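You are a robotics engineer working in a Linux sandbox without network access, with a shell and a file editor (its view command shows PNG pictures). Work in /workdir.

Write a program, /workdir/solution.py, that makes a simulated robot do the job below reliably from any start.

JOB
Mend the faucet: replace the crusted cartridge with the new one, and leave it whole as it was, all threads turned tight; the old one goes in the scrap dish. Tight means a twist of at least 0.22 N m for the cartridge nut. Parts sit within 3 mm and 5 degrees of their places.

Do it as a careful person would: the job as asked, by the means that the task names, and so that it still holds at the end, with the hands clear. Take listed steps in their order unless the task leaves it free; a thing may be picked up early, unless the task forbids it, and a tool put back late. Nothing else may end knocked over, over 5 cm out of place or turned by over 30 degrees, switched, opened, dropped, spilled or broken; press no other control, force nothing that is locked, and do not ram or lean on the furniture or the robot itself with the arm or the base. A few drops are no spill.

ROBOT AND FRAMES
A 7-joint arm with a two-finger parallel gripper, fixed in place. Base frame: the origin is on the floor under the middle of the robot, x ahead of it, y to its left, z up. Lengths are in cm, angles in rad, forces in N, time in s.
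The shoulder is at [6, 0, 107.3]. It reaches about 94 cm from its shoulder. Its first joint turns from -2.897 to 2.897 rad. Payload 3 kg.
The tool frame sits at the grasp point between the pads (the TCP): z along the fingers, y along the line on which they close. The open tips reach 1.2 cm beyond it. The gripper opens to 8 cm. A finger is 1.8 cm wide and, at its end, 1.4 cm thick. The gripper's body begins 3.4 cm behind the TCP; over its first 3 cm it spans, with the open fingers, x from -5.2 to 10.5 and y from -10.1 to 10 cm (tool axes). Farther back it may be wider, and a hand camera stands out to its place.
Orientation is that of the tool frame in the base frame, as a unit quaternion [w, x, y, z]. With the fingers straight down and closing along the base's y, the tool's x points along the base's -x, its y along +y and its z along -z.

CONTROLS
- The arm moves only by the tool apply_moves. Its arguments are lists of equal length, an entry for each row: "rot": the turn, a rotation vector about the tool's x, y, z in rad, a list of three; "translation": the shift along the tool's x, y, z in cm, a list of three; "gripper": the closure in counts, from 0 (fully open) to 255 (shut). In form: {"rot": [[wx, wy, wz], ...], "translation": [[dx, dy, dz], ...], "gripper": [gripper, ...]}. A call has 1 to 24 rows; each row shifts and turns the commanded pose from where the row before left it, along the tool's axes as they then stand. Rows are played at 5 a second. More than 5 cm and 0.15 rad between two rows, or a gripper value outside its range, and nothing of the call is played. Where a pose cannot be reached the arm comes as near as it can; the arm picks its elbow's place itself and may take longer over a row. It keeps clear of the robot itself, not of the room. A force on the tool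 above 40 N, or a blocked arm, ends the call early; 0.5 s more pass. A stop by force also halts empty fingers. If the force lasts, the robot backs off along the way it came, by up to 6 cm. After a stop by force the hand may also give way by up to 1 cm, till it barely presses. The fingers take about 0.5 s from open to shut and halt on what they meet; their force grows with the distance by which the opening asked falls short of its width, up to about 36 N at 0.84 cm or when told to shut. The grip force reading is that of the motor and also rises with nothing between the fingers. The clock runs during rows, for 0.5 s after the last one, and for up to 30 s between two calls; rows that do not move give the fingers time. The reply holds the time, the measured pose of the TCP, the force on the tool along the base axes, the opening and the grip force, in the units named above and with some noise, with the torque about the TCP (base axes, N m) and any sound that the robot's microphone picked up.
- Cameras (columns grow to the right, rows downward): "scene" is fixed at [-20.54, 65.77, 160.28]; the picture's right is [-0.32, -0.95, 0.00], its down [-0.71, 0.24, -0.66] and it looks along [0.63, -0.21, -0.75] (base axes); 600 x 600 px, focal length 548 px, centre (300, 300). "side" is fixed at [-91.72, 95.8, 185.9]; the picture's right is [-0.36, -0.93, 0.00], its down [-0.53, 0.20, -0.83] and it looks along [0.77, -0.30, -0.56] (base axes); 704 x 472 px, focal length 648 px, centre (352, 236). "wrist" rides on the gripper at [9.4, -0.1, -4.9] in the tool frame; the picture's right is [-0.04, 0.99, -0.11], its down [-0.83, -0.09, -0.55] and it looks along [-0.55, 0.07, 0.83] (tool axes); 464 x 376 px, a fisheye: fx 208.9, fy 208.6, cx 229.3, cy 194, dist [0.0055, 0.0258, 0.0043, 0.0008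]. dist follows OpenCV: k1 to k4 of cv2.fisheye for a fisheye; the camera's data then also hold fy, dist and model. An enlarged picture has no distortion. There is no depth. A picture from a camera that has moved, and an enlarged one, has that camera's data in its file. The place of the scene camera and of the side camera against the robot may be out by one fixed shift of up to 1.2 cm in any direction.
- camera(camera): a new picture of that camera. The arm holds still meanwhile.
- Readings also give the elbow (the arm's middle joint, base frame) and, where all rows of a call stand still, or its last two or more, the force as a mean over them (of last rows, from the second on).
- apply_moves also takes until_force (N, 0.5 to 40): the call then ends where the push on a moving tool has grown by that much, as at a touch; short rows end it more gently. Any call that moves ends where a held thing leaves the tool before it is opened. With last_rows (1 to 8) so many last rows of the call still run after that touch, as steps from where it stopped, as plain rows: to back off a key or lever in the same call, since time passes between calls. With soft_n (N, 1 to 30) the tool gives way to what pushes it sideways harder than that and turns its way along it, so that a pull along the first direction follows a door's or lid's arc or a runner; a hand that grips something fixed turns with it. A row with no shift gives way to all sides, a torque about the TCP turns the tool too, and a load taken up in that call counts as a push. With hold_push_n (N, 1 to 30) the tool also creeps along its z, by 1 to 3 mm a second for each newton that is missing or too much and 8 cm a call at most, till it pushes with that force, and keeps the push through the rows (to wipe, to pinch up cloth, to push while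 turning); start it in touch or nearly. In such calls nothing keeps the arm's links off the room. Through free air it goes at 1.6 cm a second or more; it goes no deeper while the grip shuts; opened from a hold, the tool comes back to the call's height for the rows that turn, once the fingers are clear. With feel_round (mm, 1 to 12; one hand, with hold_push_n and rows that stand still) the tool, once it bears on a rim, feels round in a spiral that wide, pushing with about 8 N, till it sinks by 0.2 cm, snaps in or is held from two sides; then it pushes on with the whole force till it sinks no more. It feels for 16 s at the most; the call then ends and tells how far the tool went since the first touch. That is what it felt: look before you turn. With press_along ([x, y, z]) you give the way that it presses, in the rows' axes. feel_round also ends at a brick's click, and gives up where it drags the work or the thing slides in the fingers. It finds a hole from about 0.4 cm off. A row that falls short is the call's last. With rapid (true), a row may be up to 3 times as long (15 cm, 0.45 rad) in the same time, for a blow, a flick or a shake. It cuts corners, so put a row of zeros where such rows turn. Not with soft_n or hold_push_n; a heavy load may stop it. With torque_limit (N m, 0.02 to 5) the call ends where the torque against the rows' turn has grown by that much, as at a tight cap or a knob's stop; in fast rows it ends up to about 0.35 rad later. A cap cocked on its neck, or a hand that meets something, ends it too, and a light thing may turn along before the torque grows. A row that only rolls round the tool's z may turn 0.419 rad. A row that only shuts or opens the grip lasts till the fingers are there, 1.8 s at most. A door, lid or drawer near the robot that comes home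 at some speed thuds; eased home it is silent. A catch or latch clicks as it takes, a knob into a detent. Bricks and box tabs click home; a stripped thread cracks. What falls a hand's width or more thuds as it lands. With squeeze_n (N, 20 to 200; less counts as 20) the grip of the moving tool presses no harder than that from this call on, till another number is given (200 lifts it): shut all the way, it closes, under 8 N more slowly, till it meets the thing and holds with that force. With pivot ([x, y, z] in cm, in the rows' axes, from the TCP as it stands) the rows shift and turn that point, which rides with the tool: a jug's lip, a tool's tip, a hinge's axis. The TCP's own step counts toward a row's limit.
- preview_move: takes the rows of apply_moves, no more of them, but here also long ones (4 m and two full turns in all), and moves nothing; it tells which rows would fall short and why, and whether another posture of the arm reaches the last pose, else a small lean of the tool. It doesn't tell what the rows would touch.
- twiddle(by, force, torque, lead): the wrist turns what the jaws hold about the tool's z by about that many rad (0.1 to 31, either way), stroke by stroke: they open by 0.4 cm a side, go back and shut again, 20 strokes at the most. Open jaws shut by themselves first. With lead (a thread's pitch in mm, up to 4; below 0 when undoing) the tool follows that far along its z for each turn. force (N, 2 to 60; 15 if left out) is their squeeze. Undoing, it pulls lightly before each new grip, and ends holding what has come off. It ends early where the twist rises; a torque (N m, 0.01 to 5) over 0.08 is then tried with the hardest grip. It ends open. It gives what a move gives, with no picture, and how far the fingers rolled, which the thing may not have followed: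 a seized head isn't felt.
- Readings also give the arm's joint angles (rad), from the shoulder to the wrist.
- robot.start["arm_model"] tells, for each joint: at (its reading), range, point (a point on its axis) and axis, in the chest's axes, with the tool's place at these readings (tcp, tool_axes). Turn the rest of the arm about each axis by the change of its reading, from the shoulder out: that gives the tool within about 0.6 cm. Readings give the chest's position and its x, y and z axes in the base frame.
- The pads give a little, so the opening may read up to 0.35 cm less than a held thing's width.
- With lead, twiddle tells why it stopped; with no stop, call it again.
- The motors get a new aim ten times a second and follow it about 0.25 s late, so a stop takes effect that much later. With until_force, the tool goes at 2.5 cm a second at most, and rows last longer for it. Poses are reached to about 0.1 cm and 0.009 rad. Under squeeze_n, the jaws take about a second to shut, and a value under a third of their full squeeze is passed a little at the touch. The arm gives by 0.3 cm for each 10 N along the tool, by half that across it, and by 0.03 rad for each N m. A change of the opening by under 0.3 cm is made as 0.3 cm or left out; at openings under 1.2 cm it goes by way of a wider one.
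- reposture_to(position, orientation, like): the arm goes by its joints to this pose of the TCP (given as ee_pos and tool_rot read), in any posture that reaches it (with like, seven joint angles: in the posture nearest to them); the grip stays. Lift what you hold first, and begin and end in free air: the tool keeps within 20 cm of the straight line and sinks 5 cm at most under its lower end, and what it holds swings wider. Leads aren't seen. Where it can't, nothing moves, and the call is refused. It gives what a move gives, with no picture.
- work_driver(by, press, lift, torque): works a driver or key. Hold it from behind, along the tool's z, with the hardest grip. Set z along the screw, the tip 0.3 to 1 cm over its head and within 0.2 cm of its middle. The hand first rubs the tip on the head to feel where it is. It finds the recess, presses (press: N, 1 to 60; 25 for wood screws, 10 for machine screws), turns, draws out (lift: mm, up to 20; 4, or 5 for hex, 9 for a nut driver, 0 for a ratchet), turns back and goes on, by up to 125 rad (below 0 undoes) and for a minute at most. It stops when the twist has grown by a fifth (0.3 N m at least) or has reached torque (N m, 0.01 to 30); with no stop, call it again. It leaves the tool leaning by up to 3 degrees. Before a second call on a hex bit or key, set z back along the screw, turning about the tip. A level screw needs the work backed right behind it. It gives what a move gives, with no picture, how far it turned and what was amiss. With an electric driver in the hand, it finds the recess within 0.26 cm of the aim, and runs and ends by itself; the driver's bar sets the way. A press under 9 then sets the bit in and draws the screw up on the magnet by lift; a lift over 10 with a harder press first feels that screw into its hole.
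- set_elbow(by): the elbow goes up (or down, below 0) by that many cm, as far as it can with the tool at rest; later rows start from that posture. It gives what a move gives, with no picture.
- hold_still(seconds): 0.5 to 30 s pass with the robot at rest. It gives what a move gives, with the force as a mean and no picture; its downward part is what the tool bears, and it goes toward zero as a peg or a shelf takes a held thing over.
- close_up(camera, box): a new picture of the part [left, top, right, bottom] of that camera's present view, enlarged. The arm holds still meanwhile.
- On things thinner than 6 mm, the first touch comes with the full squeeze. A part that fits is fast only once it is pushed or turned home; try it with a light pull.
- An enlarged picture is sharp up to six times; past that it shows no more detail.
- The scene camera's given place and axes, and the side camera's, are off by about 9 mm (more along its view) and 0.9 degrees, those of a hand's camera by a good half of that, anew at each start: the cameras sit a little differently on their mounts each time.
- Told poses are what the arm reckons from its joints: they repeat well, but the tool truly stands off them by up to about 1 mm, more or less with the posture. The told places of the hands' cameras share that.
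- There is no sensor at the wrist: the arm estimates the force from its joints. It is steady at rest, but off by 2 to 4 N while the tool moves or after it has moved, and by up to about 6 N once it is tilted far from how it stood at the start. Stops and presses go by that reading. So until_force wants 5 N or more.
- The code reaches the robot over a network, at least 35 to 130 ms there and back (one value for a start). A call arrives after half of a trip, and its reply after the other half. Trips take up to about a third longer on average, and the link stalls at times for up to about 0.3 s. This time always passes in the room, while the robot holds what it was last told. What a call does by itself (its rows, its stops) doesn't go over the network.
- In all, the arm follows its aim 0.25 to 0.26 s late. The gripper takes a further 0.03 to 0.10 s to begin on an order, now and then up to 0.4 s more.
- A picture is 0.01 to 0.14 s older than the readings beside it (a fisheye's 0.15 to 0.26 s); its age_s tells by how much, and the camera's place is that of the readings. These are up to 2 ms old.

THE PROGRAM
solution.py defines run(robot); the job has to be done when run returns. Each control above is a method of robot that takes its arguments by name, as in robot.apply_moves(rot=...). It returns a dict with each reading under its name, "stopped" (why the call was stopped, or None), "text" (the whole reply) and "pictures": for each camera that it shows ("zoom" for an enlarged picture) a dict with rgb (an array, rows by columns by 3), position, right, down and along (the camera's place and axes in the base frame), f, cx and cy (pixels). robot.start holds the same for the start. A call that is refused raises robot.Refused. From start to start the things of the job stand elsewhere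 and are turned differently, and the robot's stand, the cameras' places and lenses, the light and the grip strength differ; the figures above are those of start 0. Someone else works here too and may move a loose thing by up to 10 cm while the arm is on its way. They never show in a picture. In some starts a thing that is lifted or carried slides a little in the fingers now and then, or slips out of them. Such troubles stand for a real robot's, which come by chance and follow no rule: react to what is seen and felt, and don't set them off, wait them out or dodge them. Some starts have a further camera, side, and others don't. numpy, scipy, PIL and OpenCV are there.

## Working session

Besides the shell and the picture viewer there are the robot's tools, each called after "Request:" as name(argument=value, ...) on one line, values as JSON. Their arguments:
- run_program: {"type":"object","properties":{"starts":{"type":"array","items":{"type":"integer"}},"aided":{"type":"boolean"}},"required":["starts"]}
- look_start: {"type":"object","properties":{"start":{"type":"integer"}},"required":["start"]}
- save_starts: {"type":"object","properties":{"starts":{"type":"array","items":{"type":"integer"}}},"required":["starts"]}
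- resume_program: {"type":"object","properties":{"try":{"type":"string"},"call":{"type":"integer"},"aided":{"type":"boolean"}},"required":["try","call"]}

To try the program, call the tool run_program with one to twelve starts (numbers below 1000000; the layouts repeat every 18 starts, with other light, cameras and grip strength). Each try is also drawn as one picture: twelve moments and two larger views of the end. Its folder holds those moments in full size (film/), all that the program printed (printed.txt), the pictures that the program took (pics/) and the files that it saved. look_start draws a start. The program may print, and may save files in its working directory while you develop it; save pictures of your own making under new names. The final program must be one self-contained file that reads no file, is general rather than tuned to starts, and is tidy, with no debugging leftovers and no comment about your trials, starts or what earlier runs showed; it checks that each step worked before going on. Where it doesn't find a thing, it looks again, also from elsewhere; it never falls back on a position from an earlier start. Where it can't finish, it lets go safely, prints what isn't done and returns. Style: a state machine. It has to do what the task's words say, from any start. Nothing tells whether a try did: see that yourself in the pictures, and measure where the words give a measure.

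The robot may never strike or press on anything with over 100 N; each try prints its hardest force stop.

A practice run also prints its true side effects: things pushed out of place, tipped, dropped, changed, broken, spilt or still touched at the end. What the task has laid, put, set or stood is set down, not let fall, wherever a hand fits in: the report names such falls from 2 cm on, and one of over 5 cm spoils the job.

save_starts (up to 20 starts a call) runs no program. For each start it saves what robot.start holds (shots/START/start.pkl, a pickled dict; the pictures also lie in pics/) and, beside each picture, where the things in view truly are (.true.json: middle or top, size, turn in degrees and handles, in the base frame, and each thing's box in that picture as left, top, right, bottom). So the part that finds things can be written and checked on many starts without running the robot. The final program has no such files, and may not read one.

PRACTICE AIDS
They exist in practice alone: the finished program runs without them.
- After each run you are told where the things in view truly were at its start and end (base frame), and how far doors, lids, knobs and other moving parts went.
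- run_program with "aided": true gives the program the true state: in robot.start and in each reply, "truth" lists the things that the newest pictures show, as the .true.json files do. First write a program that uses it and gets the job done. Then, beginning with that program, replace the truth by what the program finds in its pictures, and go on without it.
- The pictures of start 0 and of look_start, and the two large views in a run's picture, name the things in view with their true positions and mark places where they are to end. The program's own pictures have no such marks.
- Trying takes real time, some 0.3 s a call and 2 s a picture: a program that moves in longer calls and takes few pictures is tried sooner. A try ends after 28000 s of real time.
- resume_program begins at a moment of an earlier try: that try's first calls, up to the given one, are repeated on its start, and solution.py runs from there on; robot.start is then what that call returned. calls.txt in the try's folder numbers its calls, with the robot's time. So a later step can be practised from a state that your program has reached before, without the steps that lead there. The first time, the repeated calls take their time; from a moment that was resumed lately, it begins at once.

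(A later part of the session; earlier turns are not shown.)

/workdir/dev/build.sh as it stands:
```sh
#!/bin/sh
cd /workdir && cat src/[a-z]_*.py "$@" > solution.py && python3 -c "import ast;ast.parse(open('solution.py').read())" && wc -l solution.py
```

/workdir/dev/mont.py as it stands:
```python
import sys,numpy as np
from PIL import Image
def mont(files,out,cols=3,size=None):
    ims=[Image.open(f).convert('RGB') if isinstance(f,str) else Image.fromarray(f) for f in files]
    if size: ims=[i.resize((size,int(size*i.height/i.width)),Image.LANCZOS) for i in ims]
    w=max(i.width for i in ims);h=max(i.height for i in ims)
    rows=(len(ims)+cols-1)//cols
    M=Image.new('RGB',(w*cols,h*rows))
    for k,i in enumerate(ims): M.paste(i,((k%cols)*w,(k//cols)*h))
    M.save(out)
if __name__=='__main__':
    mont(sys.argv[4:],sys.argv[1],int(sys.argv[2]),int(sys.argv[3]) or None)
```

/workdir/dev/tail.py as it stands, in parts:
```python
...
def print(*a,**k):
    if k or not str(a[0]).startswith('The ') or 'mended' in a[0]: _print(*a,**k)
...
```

Request:
run_program(starts=[188,189,190,191,192,193,195,196,197,198,199,200], aided=false)

```text
start 188: the program ran to its end; ended at 670 s after 329 calls; force stops 0; side effects: none; picture: runs/060_start188/film.png
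truly, at the start (base frame, cm): new cartridge middle [5.2, 69.3, 76.4], turned 158.0 degrees; faucet shroud middle [37.3, 60.7, 81.1], turned -2.0 degrees; faucet lever middle [40.8, 60.6, 84.4], turned -2.0 degrees; faucet scrap top [63.6, 49.1, 73.6], turned 4.0 degrees
truly, at the end (base frame, cm): new cartridge middle [37.3, 60.6, 81.7], turned -3.0 degrees; faucet shroud middle [37.3, 60.7, 81.1], turned -5.0 degrees; faucet lever middle [40.8, 60.6, 84.4], turned -3.0 degrees; crusted cartridge middle [63.5, 49.1, 76.8], turned -10.0 degrees; faucet scrap top [63.6, 49.1, 73.6], turned 4.0 degrees; leaflet middle [40.5, 81.0, 86.7], turned -1.0 degrees; scrap dish middle [63.6, 49.1, 74.6], turned 4.0 degrees
The lever is set aside.
The shroud is set aside.
The cartridge nut is set aside.
The crusted cartridge is put in the scrap dish.
The new cartridge is fitted.
The cartridge nut is fitted.
The shroud is fitted.
The lever is fitted.
The faucet is mended.

start 189: the program ran to its end; ended at 410 s after 232 calls; force stops 0; side effects: none; picture: runs/060_start189/film.png
truly, at the start (base frame, cm): new cartridge middle [24.9, 79.1, 77.5], turned -1.0 degrees; faucet shroud middle [34.7, 62.3, 82.5], turned -41.0 degrees; faucet lever middle [37.4, 59.9, 85.8], turned -41.0 degrees; faucet scrap top [63.8, 50.0, 74.5], turned -72.0 degrees
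truly, at the end (base frame, cm): new cartridge middle [24.9, 79.1, 77.5], turned -1.0 degrees; faucet shroud middle [34.7, 62.3, 82.5], turned -41.0 degrees; faucet lever middle [43.5, 41.6, 75.7], turned -9.0 degrees; crusted cartridge middle [34.6, 62.2, 83.0], turned -41.0 degrees; faucet scrap top [63.8, 50.0, 74.5], turned -72.0 degrees; scrap dish middle [63.8, 50.0, 75.6], turned -72.0 degrees
park (lever): it slipped out of the fingers
release (lever): it is not where it was
seek (lever): the arm fell short
seek (lever): the arm fell short
seek (lever): the arm fell short
seek (lever): the arm fell short
seek (lever): the arm fell short
seek (lever): the arm fell short
seek (lever): the arm fell short
seek (lever): the arm fell short
seek (lever): the arm fell short
seek (lever): the arm fell short
seek (lever): the arm fell short
Not done: the lever is not set aside.
Not done: the shroud is not set aside.
Not done: the cartridge nut is not set aside.
Not done: the crusted cartridge is not put in the scrap dish.
Not done: the new cartridge is not fitted.
Not done: the cartridge nut is not fitted.
Not done: the shroud is not fitted.
Not done: the lever is not fitted.
withdraw (lever): the arm fell short

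start 190: the program ran to its end; ended at 628 s after 328 calls; force stops 0; side effects: none; picture: runs/060_start190/film.png
truly, at the start (base frame, cm): new cartridge middle [34.4, 43.1, 76.3], turned -30.0 degrees; faucet shroud middle [38.5, 50.8, 81.0], turned -49.0 degrees; faucet lever middle [40.7, 48.2, 84.2], turned -49.0 degrees; faucet scrap top [55.0, 17.7, 73.5], turned -30.0 degrees; scrap dish middle [55.0, 17.7, 74.6], turned -30.0 degrees
truly, at the end (base frame, cm): new cartridge middle [38.4, 50.7, 81.6], turned -49.0 degrees; faucet shroud middle [38.5, 50.8, 81.0], turned -49.0 degrees; faucet lever middle [40.7, 48.2, 84.2], turned -49.0 degrees; crusted cartridge middle [55.0, 17.8, 76.7], turned -30.0 degrees; faucet scrap top [55.0, 17.7, 73.5], turned -30.0 degrees; leaflet middle [63.9, 73.8, 86.3], turned -54.0 degrees
The lever is set aside.
The shroud is set aside.
The cartridge nut is set aside.
The crusted cartridge is put in the scrap dish.
The new cartridge is fitted.
The cartridge nut is fitted.
The shroud is fitted.
The lever is fitted.
The faucet is mended.

start 191: the program ran to its end; ended at 743 s after 398 calls; force stops 0; side effects: none; picture: runs/060_start191/film.png
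truly, at the start (base frame, cm): new cartridge middle [44.5, 75.4, 78.0], turned 2.0 degrees; faucet shroud middle [61.6, 36.8, 82.7], turned -76.0 degrees; faucet lever middle [62.4, 33.4, 85.9], turned -76.0 degrees; faucet scrap top [57.8, 6.1, 75.3], turned -57.0 degrees
truly, at the end (base frame, cm): new cartridge middle [61.4, 36.8, 83.2], turned -76.0 degrees; faucet shroud middle [61.6, 36.8, 82.7], turned -76.0 degrees; faucet lever middle [62.4, 33.4, 85.9], turned -76.0 degrees; crusted cartridge middle [57.9, 6.1, 78.4], turned -30.0 degrees; faucet scrap top [57.8, 6.1, 75.3], turned -57.0 degrees; leaflet middle [98.0, 39.6, 87.4], turned -72.0 degrees; scrap dish middle [57.8, 6.1, 76.4], turned -57.0 degrees
The lever is set aside.
The shroud is set aside.
The cartridge nut is set aside.
The crusted cartridge is put in the scrap dish.
The new cartridge is fitted.
The cartridge nut is fitted.
The shroud is fitted.
insert (lever): it slipped out of the fingers
The lever is fitted.
The faucet is mended.

start 192: the program ran to its end; ended at 632 s after 332 calls; force stops 0; side effects: none; picture: runs/060_start192/film.png
truly, at the start (base frame, cm): new cartridge middle [9.1, 58.3, 78.1], turned 6.0 degrees; faucet shroud middle [34.1, 54.3, 82.9], turned -45.0 degrees; faucet lever middle [36.6, 51.8, 86.2], turned -45.0 degrees; faucet scrap top [57.4, 32.4, 75.2], turned -59.0 degrees
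truly, at the end (base frame, cm): new cartridge middle [34.0, 54.2, 83.4], turned -43.0 degrees; faucet shroud middle [34.1, 54.3, 82.9], turned -39.0 degrees; faucet lever middle [36.7, 51.8, 86.2], turned -45.0 degrees; crusted cartridge middle [57.4, 32.3, 78.5], turned -10.0 degrees; faucet scrap top [57.4, 32.4, 75.2], turned -59.0 degrees; leaflet middle [47.9, 73.8, 88.4], turned -58.0 degrees; scrap dish middle [57.4, 32.4, 76.3], turned -59.0 degrees
The lever is set aside.
The shroud is set aside.
The cartridge nut is set aside.
The crusted cartridge is put in the scrap dish.
The new cartridge is fitted.
The cartridge nut is fitted.
The shroud is fitted.
The lever is fitted.
The faucet is mended.

start 193: the program ran to its end; ended at 929 s after 485 calls; force stops 1, the hardest at 40 N; side effects: none; picture: runs/060_start193/film.png
truly, at the start (base frame, cm): new cartridge middle [4.2, 51.7, 77.0], turned 100.0 degrees; faucet shroud middle [16.5, 59.7, 81.9], turned -32.0 degrees; faucet lever middle [19.5, 57.8, 85.2], turned -32.0 degrees; faucet scrap top [26.9, 39.5, 74.2], turned -46.0 degrees; scrap dish middle [26.9, 39.5, 75.2], turned -46.0 degrees
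truly, at the end (base frame, cm): new cartridge middle [16.5, 59.6, 82.4], turned -31.0 degrees; faucet shroud middle [16.5, 59.7, 81.9], turned -30.0 degrees; faucet lever middle [19.5, 57.8, 85.2], turned -32.0 degrees; crusted cartridge middle [26.7, 39.6, 77.4], turned 10.0 degrees; faucet scrap top [26.9, 39.5, 74.2], turned -46.0 degrees; leaflet middle [34.8, 71.9, 87.4], turned -25.0 degrees; scrap dish middle [26.9, 39.5, 75.2], turned -46.0 degrees
The lever is set aside.
The shroud is set aside.
The cartridge nut is set aside.
The crusted cartridge is put in the scrap dish.
approach (new cartridge): it is not where it was
insert (new cartridge): it slipped out of the fingers
grip (new cartridge): the fingers didn't close on it
The new cartridge is fitted.
The cartridge nut is fitted.
The shroud is fitted.
The lever is fitted.
The faucet is mended.

start 195: the program ran to its end; ended at 661 s after 340 calls; force stops 0; side effects: none; picture: runs/060_start195/film.png
truly, at the start (base frame, cm): new cartridge middle [13.6, 77.6, 76.4], turned -156.0 degrees; faucet shroud middle [26.0, 63.5, 81.1], turned -30.0 degrees; faucet lever middle [29.0, 61.8, 84.3], turned -30.0 degrees; faucet scrap top [56.7, 38.5, 73.6], turned -66.0 degrees
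truly, at the end (base frame, cm): new cartridge middle [25.9, 63.5, 81.6], turned -30.0 degrees; faucet shroud middle [26.0, 63.5, 81.1], turned -34.0 degrees; faucet lever middle [29.0, 61.8, 84.3], turned -30.0 degrees; crusted cartridge middle [56.7, 38.7, 76.8], turned -10.0 degrees; faucet scrap top [56.7, 38.5, 73.6], turned -66.0 degrees; leaflet middle [44.2, 86.5, 86.8], turned -12.0 degrees
The lever is set aside.
The shroud is set aside.
The cartridge nut is set aside.
The crusted cartridge is put in the scrap dish.
The new cartridge is fitted.
The cartridge nut is fitted.
The shroud is fitted.
The lever is fitted.
The faucet is mended.

start 196: the program ran to its end; ended at 605 s after 319 calls; force stops 0; side effects: none; picture: runs/060_start196/film.png
truly, at the start (base frame, cm): new cartridge middle [31.4, 75.5, 76.9], turned -117.0 degrees; faucet shroud middle [34.6, 46.2, 81.9], turned -48.0 degrees; faucet lever middle [37.1, 43.5, 85.4], turned -48.0 degrees; faucet scrap top [62.2, 20.0, 73.9], turned -68.0 degrees; scrap dish middle [62.2, 20.0, 74.9], turned -68.0 degrees
truly, at the end (base frame, cm): new cartridge middle [34.5, 46.1, 82.5], turned -48.0 degrees; faucet shroud middle [34.6, 46.2, 81.9], turned -48.0 degrees; faucet lever middle [37.1, 43.5, 85.4], turned -48.0 degrees; crusted cartridge middle [62.1, 20.1, 77.3], turned -30.0 degrees; faucet scrap top [62.2, 20.0, 73.9], turned -68.0 degrees; leaflet middle [64.6, 53.9, 86.7], turned -68.0 degrees
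The lever is set aside.
The shroud is set aside.
The cartridge nut is set aside.
The crusted cartridge is put in the scrap dish.
The new cartridge is fitted.
The cartridge nut is fitted.
The shroud is fitted.
The lever is fitted.
The faucet is mended.

start 197: the program ran to its end; ended at 626 s after 322 calls; force stops 0; side effects: none; picture: runs/060_start197/film.png
truly, at the start (base frame, cm): new cartridge middle [10.7, 56.3, 76.7], turned 70.0 degrees; faucet shroud middle [26.0, 54.0, 81.5], turned -44.0 degrees; faucet lever middle [28.5, 51.6, 84.8], turned -44.0 degrees; faucet scrap top [39.0, 24.3, 73.8], turned -69.0 degrees
truly, at the end (base frame, cm): new cartridge middle [25.9, 53.9, 82.1], turned -44.0 degrees; faucet shroud middle [26.0, 54.0, 81.5], turned -48.0 degrees; faucet lever middle [28.5, 51.6, 84.8], turned -43.0 degrees; crusted cartridge middle [38.8, 24.1, 77.1], turned -10.0 degrees; faucet scrap top [39.0, 24.3, 73.8], turned -69.0 degrees; leaflet middle [43.3, 67.2, 86.2], turned -31.0 degrees; scrap dish middle [39.0, 24.3, 74.9], turned -69.0 degrees
The lever is set aside.
The shroud is set aside.
The cartridge nut is set aside.
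The crusted cartridge is put in the scrap dish.
The new cartridge is fitted.
The cartridge nut is fitted.
The shroud is fitted.
The lever is fitted.
The faucet is mended.

start 198: the program ran to its end; ended at 619 s after 318 calls; force stops 0; side effects: none; picture: runs/060_start198/film.png
truly, at the start (base frame, cm): new cartridge middle [33.5, 69.1, 77.1], turned -175.0 degrees; faucet shroud middle [36.0, 55.1, 81.9], turned -43.0 degrees; faucet lever middle [38.6, 52.7, 85.2], turned -43.0 degrees; faucet scrap top [41.8, 30.5, 74.2], turned -30.0 degrees; scrap dish middle [41.8, 30.5, 75.2], turned -30.0 degrees
truly, at the end (base frame, cm): new cartridge middle [35.9, 55.1, 82.4], turned -42.0 degrees; faucet shroud middle [36.0, 55.1, 81.9], turned -43.0 degrees; faucet lever middle [38.6, 52.8, 85.2], turned -42.0 degrees; crusted cartridge middle [41.7, 30.6, 77.5], turned -10.0 degrees; faucet scrap top [41.8, 30.5, 74.2], turned -30.0 degrees; leaflet middle [44.0, 80.9, 87.2], turned -47.0 degrees; scrap dish middle [41.8, 30.5, 75.2], turned -30.0 degrees
The lever is set aside.
The shroud is set aside.
The cartridge nut is set aside.
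The crusted cartridge is put in the scrap dish.
The new cartridge is fitted.
The cartridge nut is fitted.
The shroud is fitted.
The lever is fitted.
The faucet is mended.

start 199: the program ran to its end; ended at 974 s after 446 calls; force stops 11, the hardest at 40 N; side effects: none; picture: runs/060_start199/film.png
truly, at the start (base frame, cm): new cartridge middle [45.3, 21.9, 77.1], turned -180.0 degrees; faucet shroud middle [57.5, 9.1, 82.0], turned -97.0 degrees; faucet lever middle [57.0, 5.5, 85.4], turned -97.0 degrees; faucet scrap top [45.3, -12.7, 74.1], turned -76.0 degrees; scrap dish middle [45.3, -12.7, 75.1], turned -76.0 degrees
truly, at the end (base frame, cm): new cartridge middle [50.1, 31.7, 77.1], turned 171.0 degrees; cartridge nut middle [57.4, 44.1, 74.9], turned -89.0 degrees; faucet shroud middle [65.1, -21.2, 75.5], turned -129.0 degrees; faucet lever middle [60.7, 28.5, 75.1], turned -120.0 degrees; crusted cartridge middle [45.4, -12.7, 77.5], turned -69.0 degrees; faucet scrap top [45.3, -12.7, 74.1], turned -76.0 degrees; leaflet middle [80.6, 8.5, 86.8], turned -100.0 degrees
The lever is set aside.
lift (shroud): it slipped out of the fingers
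The shroud is set aside.
The cartridge nut is set aside.
The crusted cartridge is put in the scrap dish.
approach (new cartridge): it is not where it was
insert (new cartridge): it doesn't go down to its seat
insert (new cartridge): it doesn't go down to its seat
insert (new cartridge): it doesn't go down to its seat
insert (new cartridge): it doesn't go down to its seat
insert (new cartridge): it doesn't go down to its seat
insert (new cartridge): it doesn't go down to its seat
insert (new cartridge): it doesn't go down to its seat
insert (new cartridge): it doesn't go down to its seat
insert (new cartridge): it doesn't go down to its seat
insert (new cartridge): it doesn't go down to its seat
insert (new cartridge): it doesn't go down to its seat
insert (new cartridge): it doesn't go down to its seat
Not done: the new cartridge is not fitted.
Not done: the cartridge nut is not fitted.
Not done: the shroud is not fitted.
Not done: the lever is not fitted.

start 200: the program ran to its end; ended at 599 s after 317 calls; force stops 0; side effects: none; picture: runs/060_start200/film.png
truly, at the start (base frame, cm): new cartridge middle [17.5, 71.1, 77.7], turned 33.0 degrees; faucet shroud middle [48.3, 56.5, 82.5], turned -47.0 degrees; faucet lever middle [50.7, 53.9, 85.7], turned -47.0 degrees; faucet scrap top [71.0, 30.5, 74.8], turned -8.0 degrees
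truly, at the end (base frame, cm): new cartridge middle [48.2, 56.4, 83.0], turned -46.0 degrees; faucet shroud middle [48.3, 56.5, 82.5], turned -49.0 degrees; faucet lever middle [50.7, 53.9, 85.7], turned -47.0 degrees; crusted cartridge middle [71.1, 30.6, 78.0], turned -10.0 degrees; faucet scrap top [71.0, 30.5, 74.8], turned -8.0 degrees; leaflet middle [59.5, 74.2, 86.7], turned -55.0 degrees; scrap dish middle [71.0, 30.5, 75.8], turned -8.0 degrees
The lever is set aside.
The shroud is set aside.
The cartridge nut is set aside.
The crusted cartridge is put in the scrap dish.
The new cartridge is fitted.
The cartridge nut is fitted.
The shroud is fitted.
The lever is fitted.
The faucet is mended.
```

View /workdir/runs/060_start189/film.png

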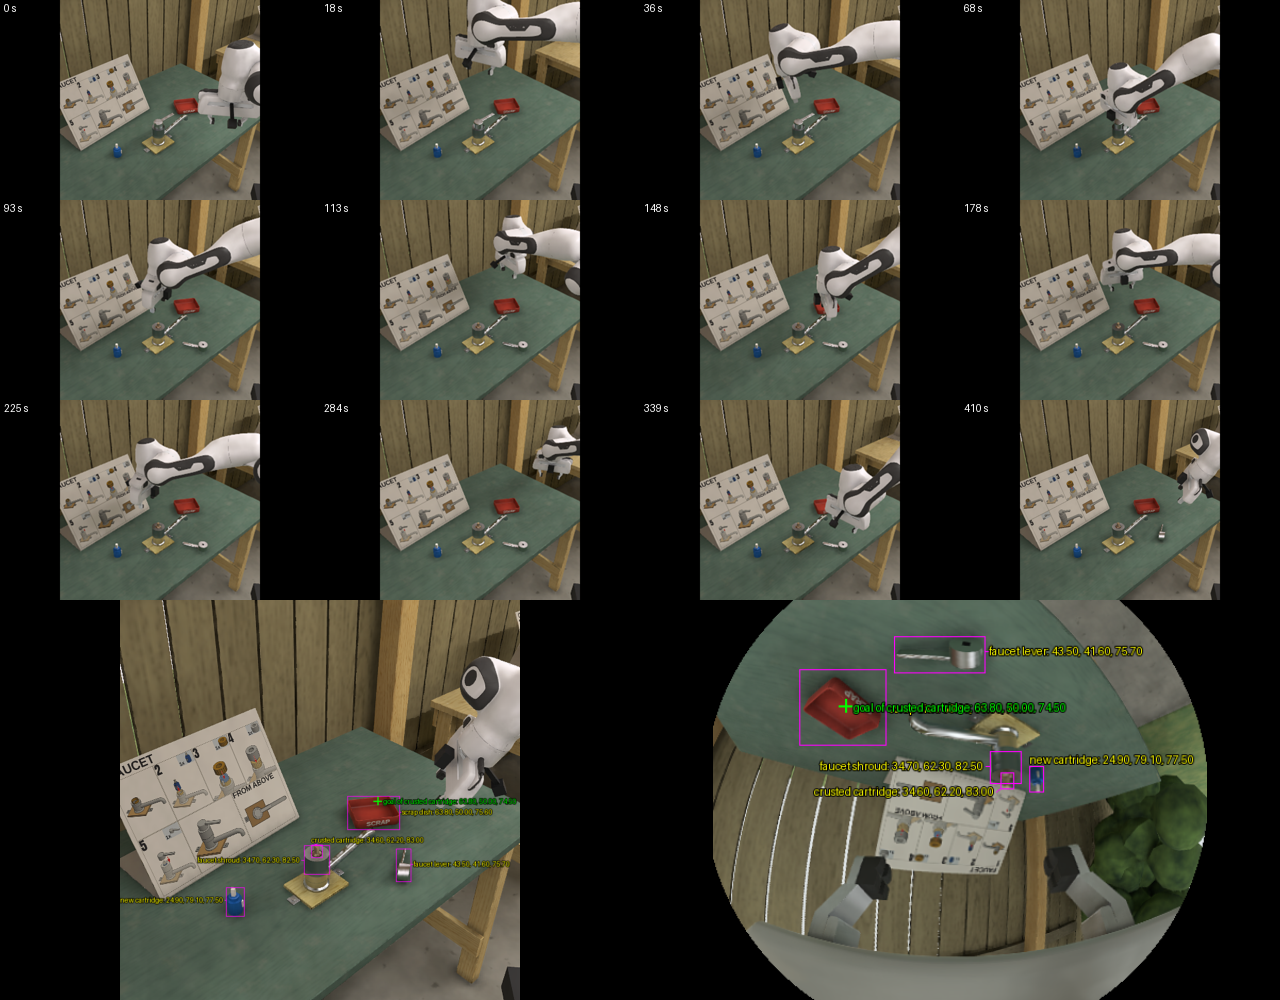

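View /workdir/runs/060_start199/film.png

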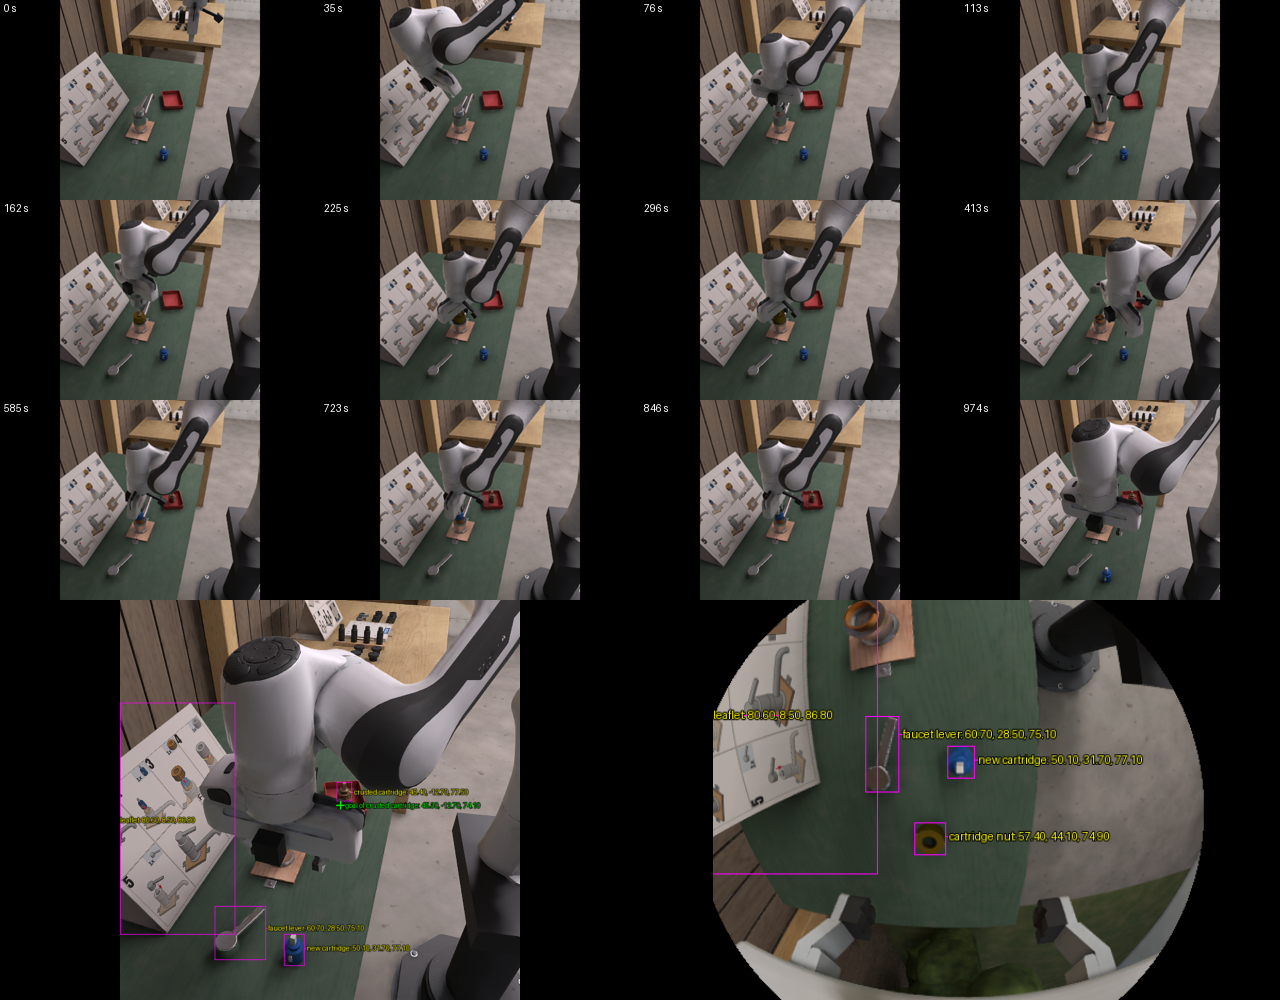

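```bash
cd /workdir && cp solution.py dev/clean_v3.py; cp -r src dev/src_v3; cat dev/mkresume.py; echo ------; cat dev/mkresume2.py; echo; tail -60 runs/060_start189/calls.txt | cut -c1-150 | head -50; ls runs/060_start189/pics | tail -12
```

```text
# usage: mkresume.py RUN FIT_INDEX NSTEPS STATE > dev/x1.py
import pickle,sys
R=pickle.load(open(f'/workdir/runs/{sys.argv[1]}/rec.pkl','rb')); f=[r for r in R if r[0]=='fit'][int(sys.argv[2])]
F={k:v.tolist() for k,v in f[5].items()}; F[f[2]]=f[4][1].tolist()
print(f'''
_F={F}
def _survey(j):
    b=j.bench=Bench(j.arm,np.array(_F['faucet body']),{f[6]}); j.arm.mount.error=np.array({f[7].tolist()}); b.inland[:]=20
    for t in (b.lever,b.shroud,b.nut,b.old,b.new,b.dish,b.leaflet): t.frame=np.array(_F[t.name])
    c=[b.lever,b.shroud,b.nut]
    j.steps=([(p,Goal.BENCH) for p in c]+[(b.old,Goal.DISH)]+[(p,Goal.SEAT) for p in [b.new,*c[::-1]]])[-{sys.argv[3]}:]
    return State.{sys.argv[4]}
Job.survey=_survey
_run=run
def run(robot):
    robot.start['pictures']=robot.camera(camera='wrist')['pictures']; _run(robot)
''')
------
exec(open('/workdir/dev/load.py').read())
d='/workdir/runs/054_start158/pics/'; m=Mount()
def V(n):
    p=json.load(open(d+n+'.json')); p['rgb']=np.array(Image.open(d+n+'.png').convert('RGB')); return View(p,m)
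views=[V(n) for n in '020_zoom 026_zoom 032_zoom 037_zoom 042_zoom 006_wrist 009_wrist 013_wrist'.split()]
f=[f for f in Rec('053_start140').fits if f[2].startswith('new')][0]
body,size=measure_faucet(views,f[5]['faucet body'],m); h=body[2,3]
F={k:v.tolist() for k,v in f[5].items()}; F['faucet body']=body.tolist()
F['cartridge nut']=pose((75.7,6.1,h)).tolist(); F['shroud']=pose((73.2,21.2,h)).tolist()
y=math.radians(-100); F['lever']=pose(np.array((50,50,h))-3.65*level(y),y*UP).tolist()
print(body[:3,3],size,m.error[:3,3],file=sys.stderr)
print(f'''
_F={F}
def _survey(j):
    b=j.bench=Bench(j.arm,np.array(_F['faucet body']),{size}); j.arm.mount.error=np.array({m.error.tolist()}); b.inland[:]=20
    for t in (b.lever,b.shroud,b.nut,b.old,b.new,b.dish,b.leaflet): t.frame=np.array(_F[t.name])
    b.map_top(j.look_down_on(b.body.place,0))
    j.steps=[(p,Goal.SEAT) for p in [b.new,b.nut,b.shroud,b.lever]]
    return State.SEEK
Job.survey=_survey
_run=run
def run(robot):
    robot.start['pictures']=robot.camera(camera='wrist')['pictures']; _run(robot)
''')

173 315.0 s apply_moves
174 316.1 s hold_still
175 316.2 s camera
176 321.3 s apply_moves
177 323.3 s apply_moves
178 326.4 s apply_moves
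179 327.4 s hold_still
180 327.5 s close_up
181 331.0 s apply_moves
182 331.8 s apply_moves
183 332.9 s hold_still
184 332.9 s close_up
185 337.4 s apply_moves
186 338.2 s apply_moves
187 339.3 s hold_still
188 339.4 s close_up
189 353.6 s apply_moves
190 355.2 s apply_moves
191 356.2 s apply_moves
192 359.2 s apply_moves
193 360.3 s hold_still
194 360.4 s close_up
195 361.8 s apply_moves
196 363.9 s apply_moves
197 365.0 s hold_still
198 365.1 s close_up
199 366.8 s apply_moves
200 368.2 s apply_moves
201 369.6 s apply_moves
202 370.7 s hold_still
203 370.8 s close_up
204 371.9 s apply_moves
205 377.2 s apply_moves
206 378.0 s apply_moves
207 379.1 s hold_still
208 379.2 s camera
209 382.3 s apply_moves
210 386.1 s apply_moves
211 389.1 s apply_moves
212 390.5 s apply_moves
213 391.9 s apply_moves
214 393.2 s apply_moves
215 394.3 s hold_still
216 394.4 s close_up
217 396.6 s apply_moves
218 397.6 s hold_still
219 397.7 s close_up
220 399.7 s apply_moves
221 400.9 s apply_moves
222 401.9 s apply_moves
230_zoom.json
230_zoom.png
234_zoom.json
234_zoom.png
239_zoom.json
239_zoom.png
245_wrist.json
245_wrist.png
253_zoom.json
253_zoom.png
256_zoom.json
256_zoom.png
```

```bash
cd /workdir && tail -16 runs/060_start189/calls.txt; cat dev/load.py; cat > dev/x1.py <<'E'

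def run(robot):
    robot.start['pictures']=robot.camera(camera='wrist')['pictures']
    r=robot.start
    print({k:r[k] for k in ('ee_pos','tool_rot','joint angles','elbow','force')})
    print(r.get('arm_model'))
    print(r['text'][:600])
    z=[[0,0,0]]*6
    print(robot.preview_move(translation=[[0,0,-0.8]]*6,rot=z,gripper=[0]*6)['text'][:1200])
    r=robot.apply_moves(translation=[[0,0,-0.8]]*6,rot=z,gripper=[0]*6)
    print(r['text'][:1200])
E
dev/build.sh dev/x1.py
```

```text
217 396.6 s apply_moves
218 397.6 s hold_still
219 397.7 s close_up
220 399.7 s apply_moves
221 400.9 s apply_moves
222 401.9 s apply_moves
223 402.6 s apply_moves
224 403.5 s apply_moves
225 404.2 s apply_moves
226 405.0 s apply_moves
227 405.8 s apply_moves
228 406.6 s apply_moves
229 407.4 s apply_moves
230 408.2 s apply_moves
231 409.0 s apply_moves
232 409.7 s apply_moves
import glob,pickle,json,sys,time
from PIL import Image
sys.path.insert(0,'/workdir/dev')
from mont import mont
for f in sorted(glob.glob('/workdir/src/[a-z]_*.py')): exec(compile(open(f).read(),f,'exec'))
np.set_printoptions(precision=3,suppress=True,linewidth=170)
def overlay(view,items,k=1,edges=True,others=()):
    im=cv2.resize(view.rgb,None,fx=k,fy=k,interpolation=cv2.INTER_CUBIC).copy()
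    if edges:
        p=np.rint((view.edges[0][np.unique(view.edges[1])]+.5)*k-.5).astype(int).clip(0,np.array(im.shape[1::-1])-1); im[p[:,1],p[:,0]]=(255,255,255)
    for shape,frame in items:
        m=visible_match(shape,frame,view,others); c=m.closeness(.05)
        for p,w,cc in zip(m.pixels,m.weight,c):
            if w>0: cv2.circle(im,tuple(int(round((v+.5)*k-.5)) for v in p),2,(0,255,255) if cc>.5 else (255,0,0),-1)
    return im
class Rec:
    def __init__(s,run):
        s.R=pickle.load(open(f'/workdir/runs/{run}/rec.pkl','rb')); s.mount=Mount(); s.c={}
        s.fits=[r for r in s.R if r[0]=='fit']; s.ids=[i for i,r in enumerate(s.R) if r[0]=='view' and r[2] is not None]
        s.mount.error=s.fits[-1][7]; s.size=s.fits[-1][6]
    def view(s,i):
        if i not in s.c:
            _,p,h,t=s.R[i]; p=dict(p); p['rgb']=cv2.imdecode(p['rgb'],1)
            v=s.c[i]=View(p,s.mount if h else None,[Thing('p',PALM,h[0]),Thing('f',fingers(h[1]),h[0])] if h else ()); v.truth=t; v.tool=h and h[0]
        return s.c[i]
    def pic(s,n): return s.view(s.ids[n-1])
    def shape(s,name):
        for k,v in (('lever',LEVER),('shroud',SHROUD),('nut',NUT),('cartridge',CARTRIDGE),('body',BODY)):
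            if k in name: return v.scaled(s.size)
        return DISH if 'dish' in name else LEAFLET
    def things(s,fit,but=None): return [Thing(k,s.shape(k),f) for k,f in fit[5].items() if k!=but]
1958 solution.py
```

Request:
resume_program(try="060_start189", call=219)

```text
start 189: the program ran to its end; ended at 400 s after 3 calls; force stops 0; side effects: none; picture: runs/061_start189/film.png
truly, at the start (base frame, cm): new cartridge middle [24.9, 79.1, 77.5], turned -1.0 degrees; faucet shroud middle [34.7, 62.3, 82.5], turned -41.0 degrees; faucet lever middle [37.4, 59.9, 85.8], turned -41.0 degrees; faucet scrap top [63.8, 50.0, 74.5], turned -72.0 degrees
truly, at the end (base frame, cm): new cartridge middle [24.9, 79.1, 77.5], turned -1.0 degrees; faucet shroud middle [34.7, 62.3, 82.5], turned -41.0 degrees; faucet lever middle [43.5, 41.6, 75.7], turned -9.0 degrees; crusted cartridge middle [34.6, 62.2, 83.0], turned -41.0 degrees; faucet scrap top [63.8, 50.0, 74.5], turned -72.0 degrees; scrap dish middle [63.8, 50.0, 75.6], turned -72.0 degrees
{'ee_pos': [38.83, 37.49, 86.95], 'tool_rot': [0.195, -0.623, 0.74, 0.162], 'joint angles': [0.325, 0.405, 0.236, 2.239, -2.07, -0.333, 1.272], 'elbow': [24.2, 8.2, 133.2], 'force': [-1.0, 1.2, -0.8]}
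{'at': [1.31161, -0.48485, 0.00017, 2.6159, 0.00052, 1.00932, 1.31127], 'range': [[-2.86234, 2.86234], [-1.72788, 1.72788], [-2.86234, 2.86234], [0.10472, 3.03687], [-2.86234, 2.86234], [-0.57596, 3.12414], [-3.64774, 2.07694]], 'point': [[6.0, 0.0, 0.0], [6.0, 0.0, 0.0], [2.23, -14.24, 27.96], [4.1, -7.18, 31.8], [13.55, 28.5, 18.39], [13.55, 28.5, 18.39], [15.81, 37.02, 7.7]], 'axis': [[0.0, 0.0, 1.0], [-0.9666, 0.2562, 0.0], [-0.1194, -0.4505, 0.8848], [-0.9667, 0.2561, -0.0001], [0.217, 0.8189, -0.5314], [-0.9666, 0.2563, 0.0003], [0.0, 0.0014, -1.0]], 'slides': [False, False, False, False, False, False, False], 'tcp': [15.81, 37.04, -2.3], 'tool_axes': [[-1.0, -0.0002, 0.0], [-0.0002, 1.0, 0.0014], [0.0, 0.0014, -1.0]]}
0.76 times; it has an f, cx and cy of its own
every row is in reach
time_s: 399.6
ee_pos: [38.36, 35.12, 91.21]
tool_rot: [0.195, -0.623, 0.74, 0.162]
force: [-2.4, 1.5, 0.0]
moment: [-0.1, -0.38, -0.06]
finger_gap: 8.02
grasp_force: 0.0
joint angles: [0.405, 0.271, 0.122, 2.272, -2.173, -0.435, 1.4]
elbow: [20.61, 7.39, 135.6]
joints allow a turn about the tool's z of: [0.698, -5.585]
chest position: [0.0, 0.01, 107.31]
chest axes: [[1.0, 0.0, 0.0], [0.0, 1.0, 0.0], [0.0, 0.0, 1.0]]
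```

```bash
cd /workdir; cp dev/clean_v3.py solution.py; ls runs/060_start199/pics/*.png | xargs -n1 basename | tr '\n' ' '; echo; ls runs/060_start189/pics/*.png | xargs -n1 basename | tr '\n' ' '; cat dev/mont.py; awk '$2>430 && $2<640' runs/060_start199/calls.txt | awk '{printf "%s:%s:%s ", $1,$2,substr($4,1,5)}'
```

```text
000_scene.png 000_side.png 000_wrist.png 001_scene.png 005_wrist.png 009_wrist.png 012_wrist.png 019_zoom.png 025_zoom.png 031_zoom.png 036_zoom.png 041_zoom.png 048_zoom.png 059_zoom.png 065_wrist.png 075_zoom.png 081_zoom.png 097_zoom.png 102_zoom.png 106_zoom.png 112_zoom.png 120_zoom.png 126_wrist.png 135_zoom.png 141_zoom.png 205_zoom.png 210_wrist.png 219_zoom.png 224_zoom.png 233_zoom.png 238_wrist.png 247_zoom.png 254_zoom.png 259_zoom.png 263_zoom.png 270_zoom.png 277_zoom.png 282_zoom.png 286_zoom.png 292_zoom.png 297_zoom.png 306_zoom.png 323_zoom.png 339_zoom.png 358_zoom.png 374_zoom.png 392_zoom.png 407_zoom.png 422_zoom.png 437_zoom.png 452_zoom.png 466_zoom.png 480_zoom.png 494_wrist.png 
000_scene.png 000_side.png 000_wrist.png 001_scene.png 006_wrist.png 009_wrist.png 013_wrist.png 018_zoom.png 025_zoom.png 031_zoom.png 036_zoom.png 041_zoom.png 046_zoom.png 056_zoom.png 063_zoom.png 071_zoom.png 076_zoom.png 081_zoom.png 087_zoom.png 092_zoom.png 097_zoom.png 103_zoom.png 108_zoom.png 113_zoom.png 118_zoom.png 122_zoom.png 127_zoom.png 132_zoom.png 137_zoom.png 142_zoom.png 147_zoom.png 151_zoom.png 156_zoom.png 162_wrist.png 166_wrist.png 176_zoom.png 181_zoom.png 185_zoom.png 190_zoom.png 194_zoom.png 198_zoom.png 204_wrist.png 208_wrist.png 214_zoom.png 218_zoom.png 223_zoom.png 230_zoom.png 234_zoom.png 239_zoom.png 245_wrist.png 253_zoom.png 256_zoom.png import sys,numpy as np
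from PIL import Image
def mont(files,out,cols=3,size=None):
    ims=[Image.open(f).convert('RGB') if isinstance(f,str) else Image.fromarray(f) for f in files]
    if size: ims=[i.resize((size,int(size*i.height/i.width)),Image.LANCZOS) for i in ims]
    w=max(i.width for i in ims);h=max(i.height for i in ims)
    rows=(len(ims)+cols-1)//cols
    M=Image.new('RGB',(w*cols,h*rows))
    for k,i in enumerate(ims): M.paste(i,((k%cols)*w,(k//cols)*h))
    M.save(out)
if __name__=='__main__':
    mont(sys.argv[4:],sys.argv[1],int(sys.argv[2]),int(sys.argv[3]) or None)
237:430.4:hold_ 238:430.5:close 239:434.3:apply 240:435.1:apply 241:436.1:hold_ 242:436.2:close 243:440.6:apply 244:441.4:apply 245:442.5:hold_ 246:442.6:close 247:455.9:apply 248:457.0:apply 249:460.0:apply 250:461.1:hold_ 251:461.1:close 252:462.7:apply 253:463.4:apply 254:465.6:apply 255:466.7:hold_ 256:466.8:close 257:467.8:apply 258:469.5:apply 259:470.9:apply 260:472.3:apply 261:473.4:apply 262:476.8:apply 263:478.5:apply 264:479.5:hold_ 265:479.6:close 266:480.6:apply 267:481.8:apply 268:482.5:apply 269:483.3:apply 270:484.1:apply 271:487.6:apply 272:496.2:apply 273:511.5:apply 274:514.2:apply 275:515.4:apply 276:516.5:apply 277:517.2:apply 278:518.8:apply 279:519.9:hold_ 280:519.9:close 281:520.9:apply 282:521.9:apply 283:522.7:apply 284:523.5:apply 285:524.2:apply 286:526.0:apply 287:543.7:apply 288:549.9:apply 289:552.7:apply 290:553.6:apply 291:554.7:apply 292:555.4:apply 293:557.1:apply 294:558.1:hold_ 295:558.2:close 296:559.2:apply 297:560.0:apply 298:560.7:apply 299:561.7:apply 300:562.5:apply 301:563.2:apply 302:564.0:apply 303:567.7:apply 304:584.9:apply 305:601.7:apply 306:604.4:apply 307:605.6:apply 308:606.6:apply 309:607.4:apply 310:608.2:apply 311:609.8:apply 312:610.9:hold_ 313:611.0:close 314:612.1:apply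 315:613.0:apply 316:613.8:apply 317:614.5:apply 318:618.3:apply 319:621.6:apply 320:638.8:apply 
```

```bash
cd /workdir && p=runs/060_start199/pics; python3 dev/mont.py /tmp/m199.png 4 320 $(for n in 254 259 263 270 277 282 286 292 297 306 323 339; do echo $p/${n}_zoom.png; done); p=runs/060_start189/pics; python3 dev/mont.py /tmp/m189.png 5 250 $(for n in 063_zoom 071_zoom 076_zoom 081_zoom 087_zoom 092_zoom 097_zoom 103_zoom 108_zoom 113_zoom 118_zoom 122_zoom 127_zoom 132_zoom 137_zoom 142_zoom 147_zoom 151_zoom 156_zoom 162_wrist 166_wrist 176_zoom 190_zoom 204_wrist 214_zoom; do echo $p/${n}.png; done)
```

```text
(no output)
```

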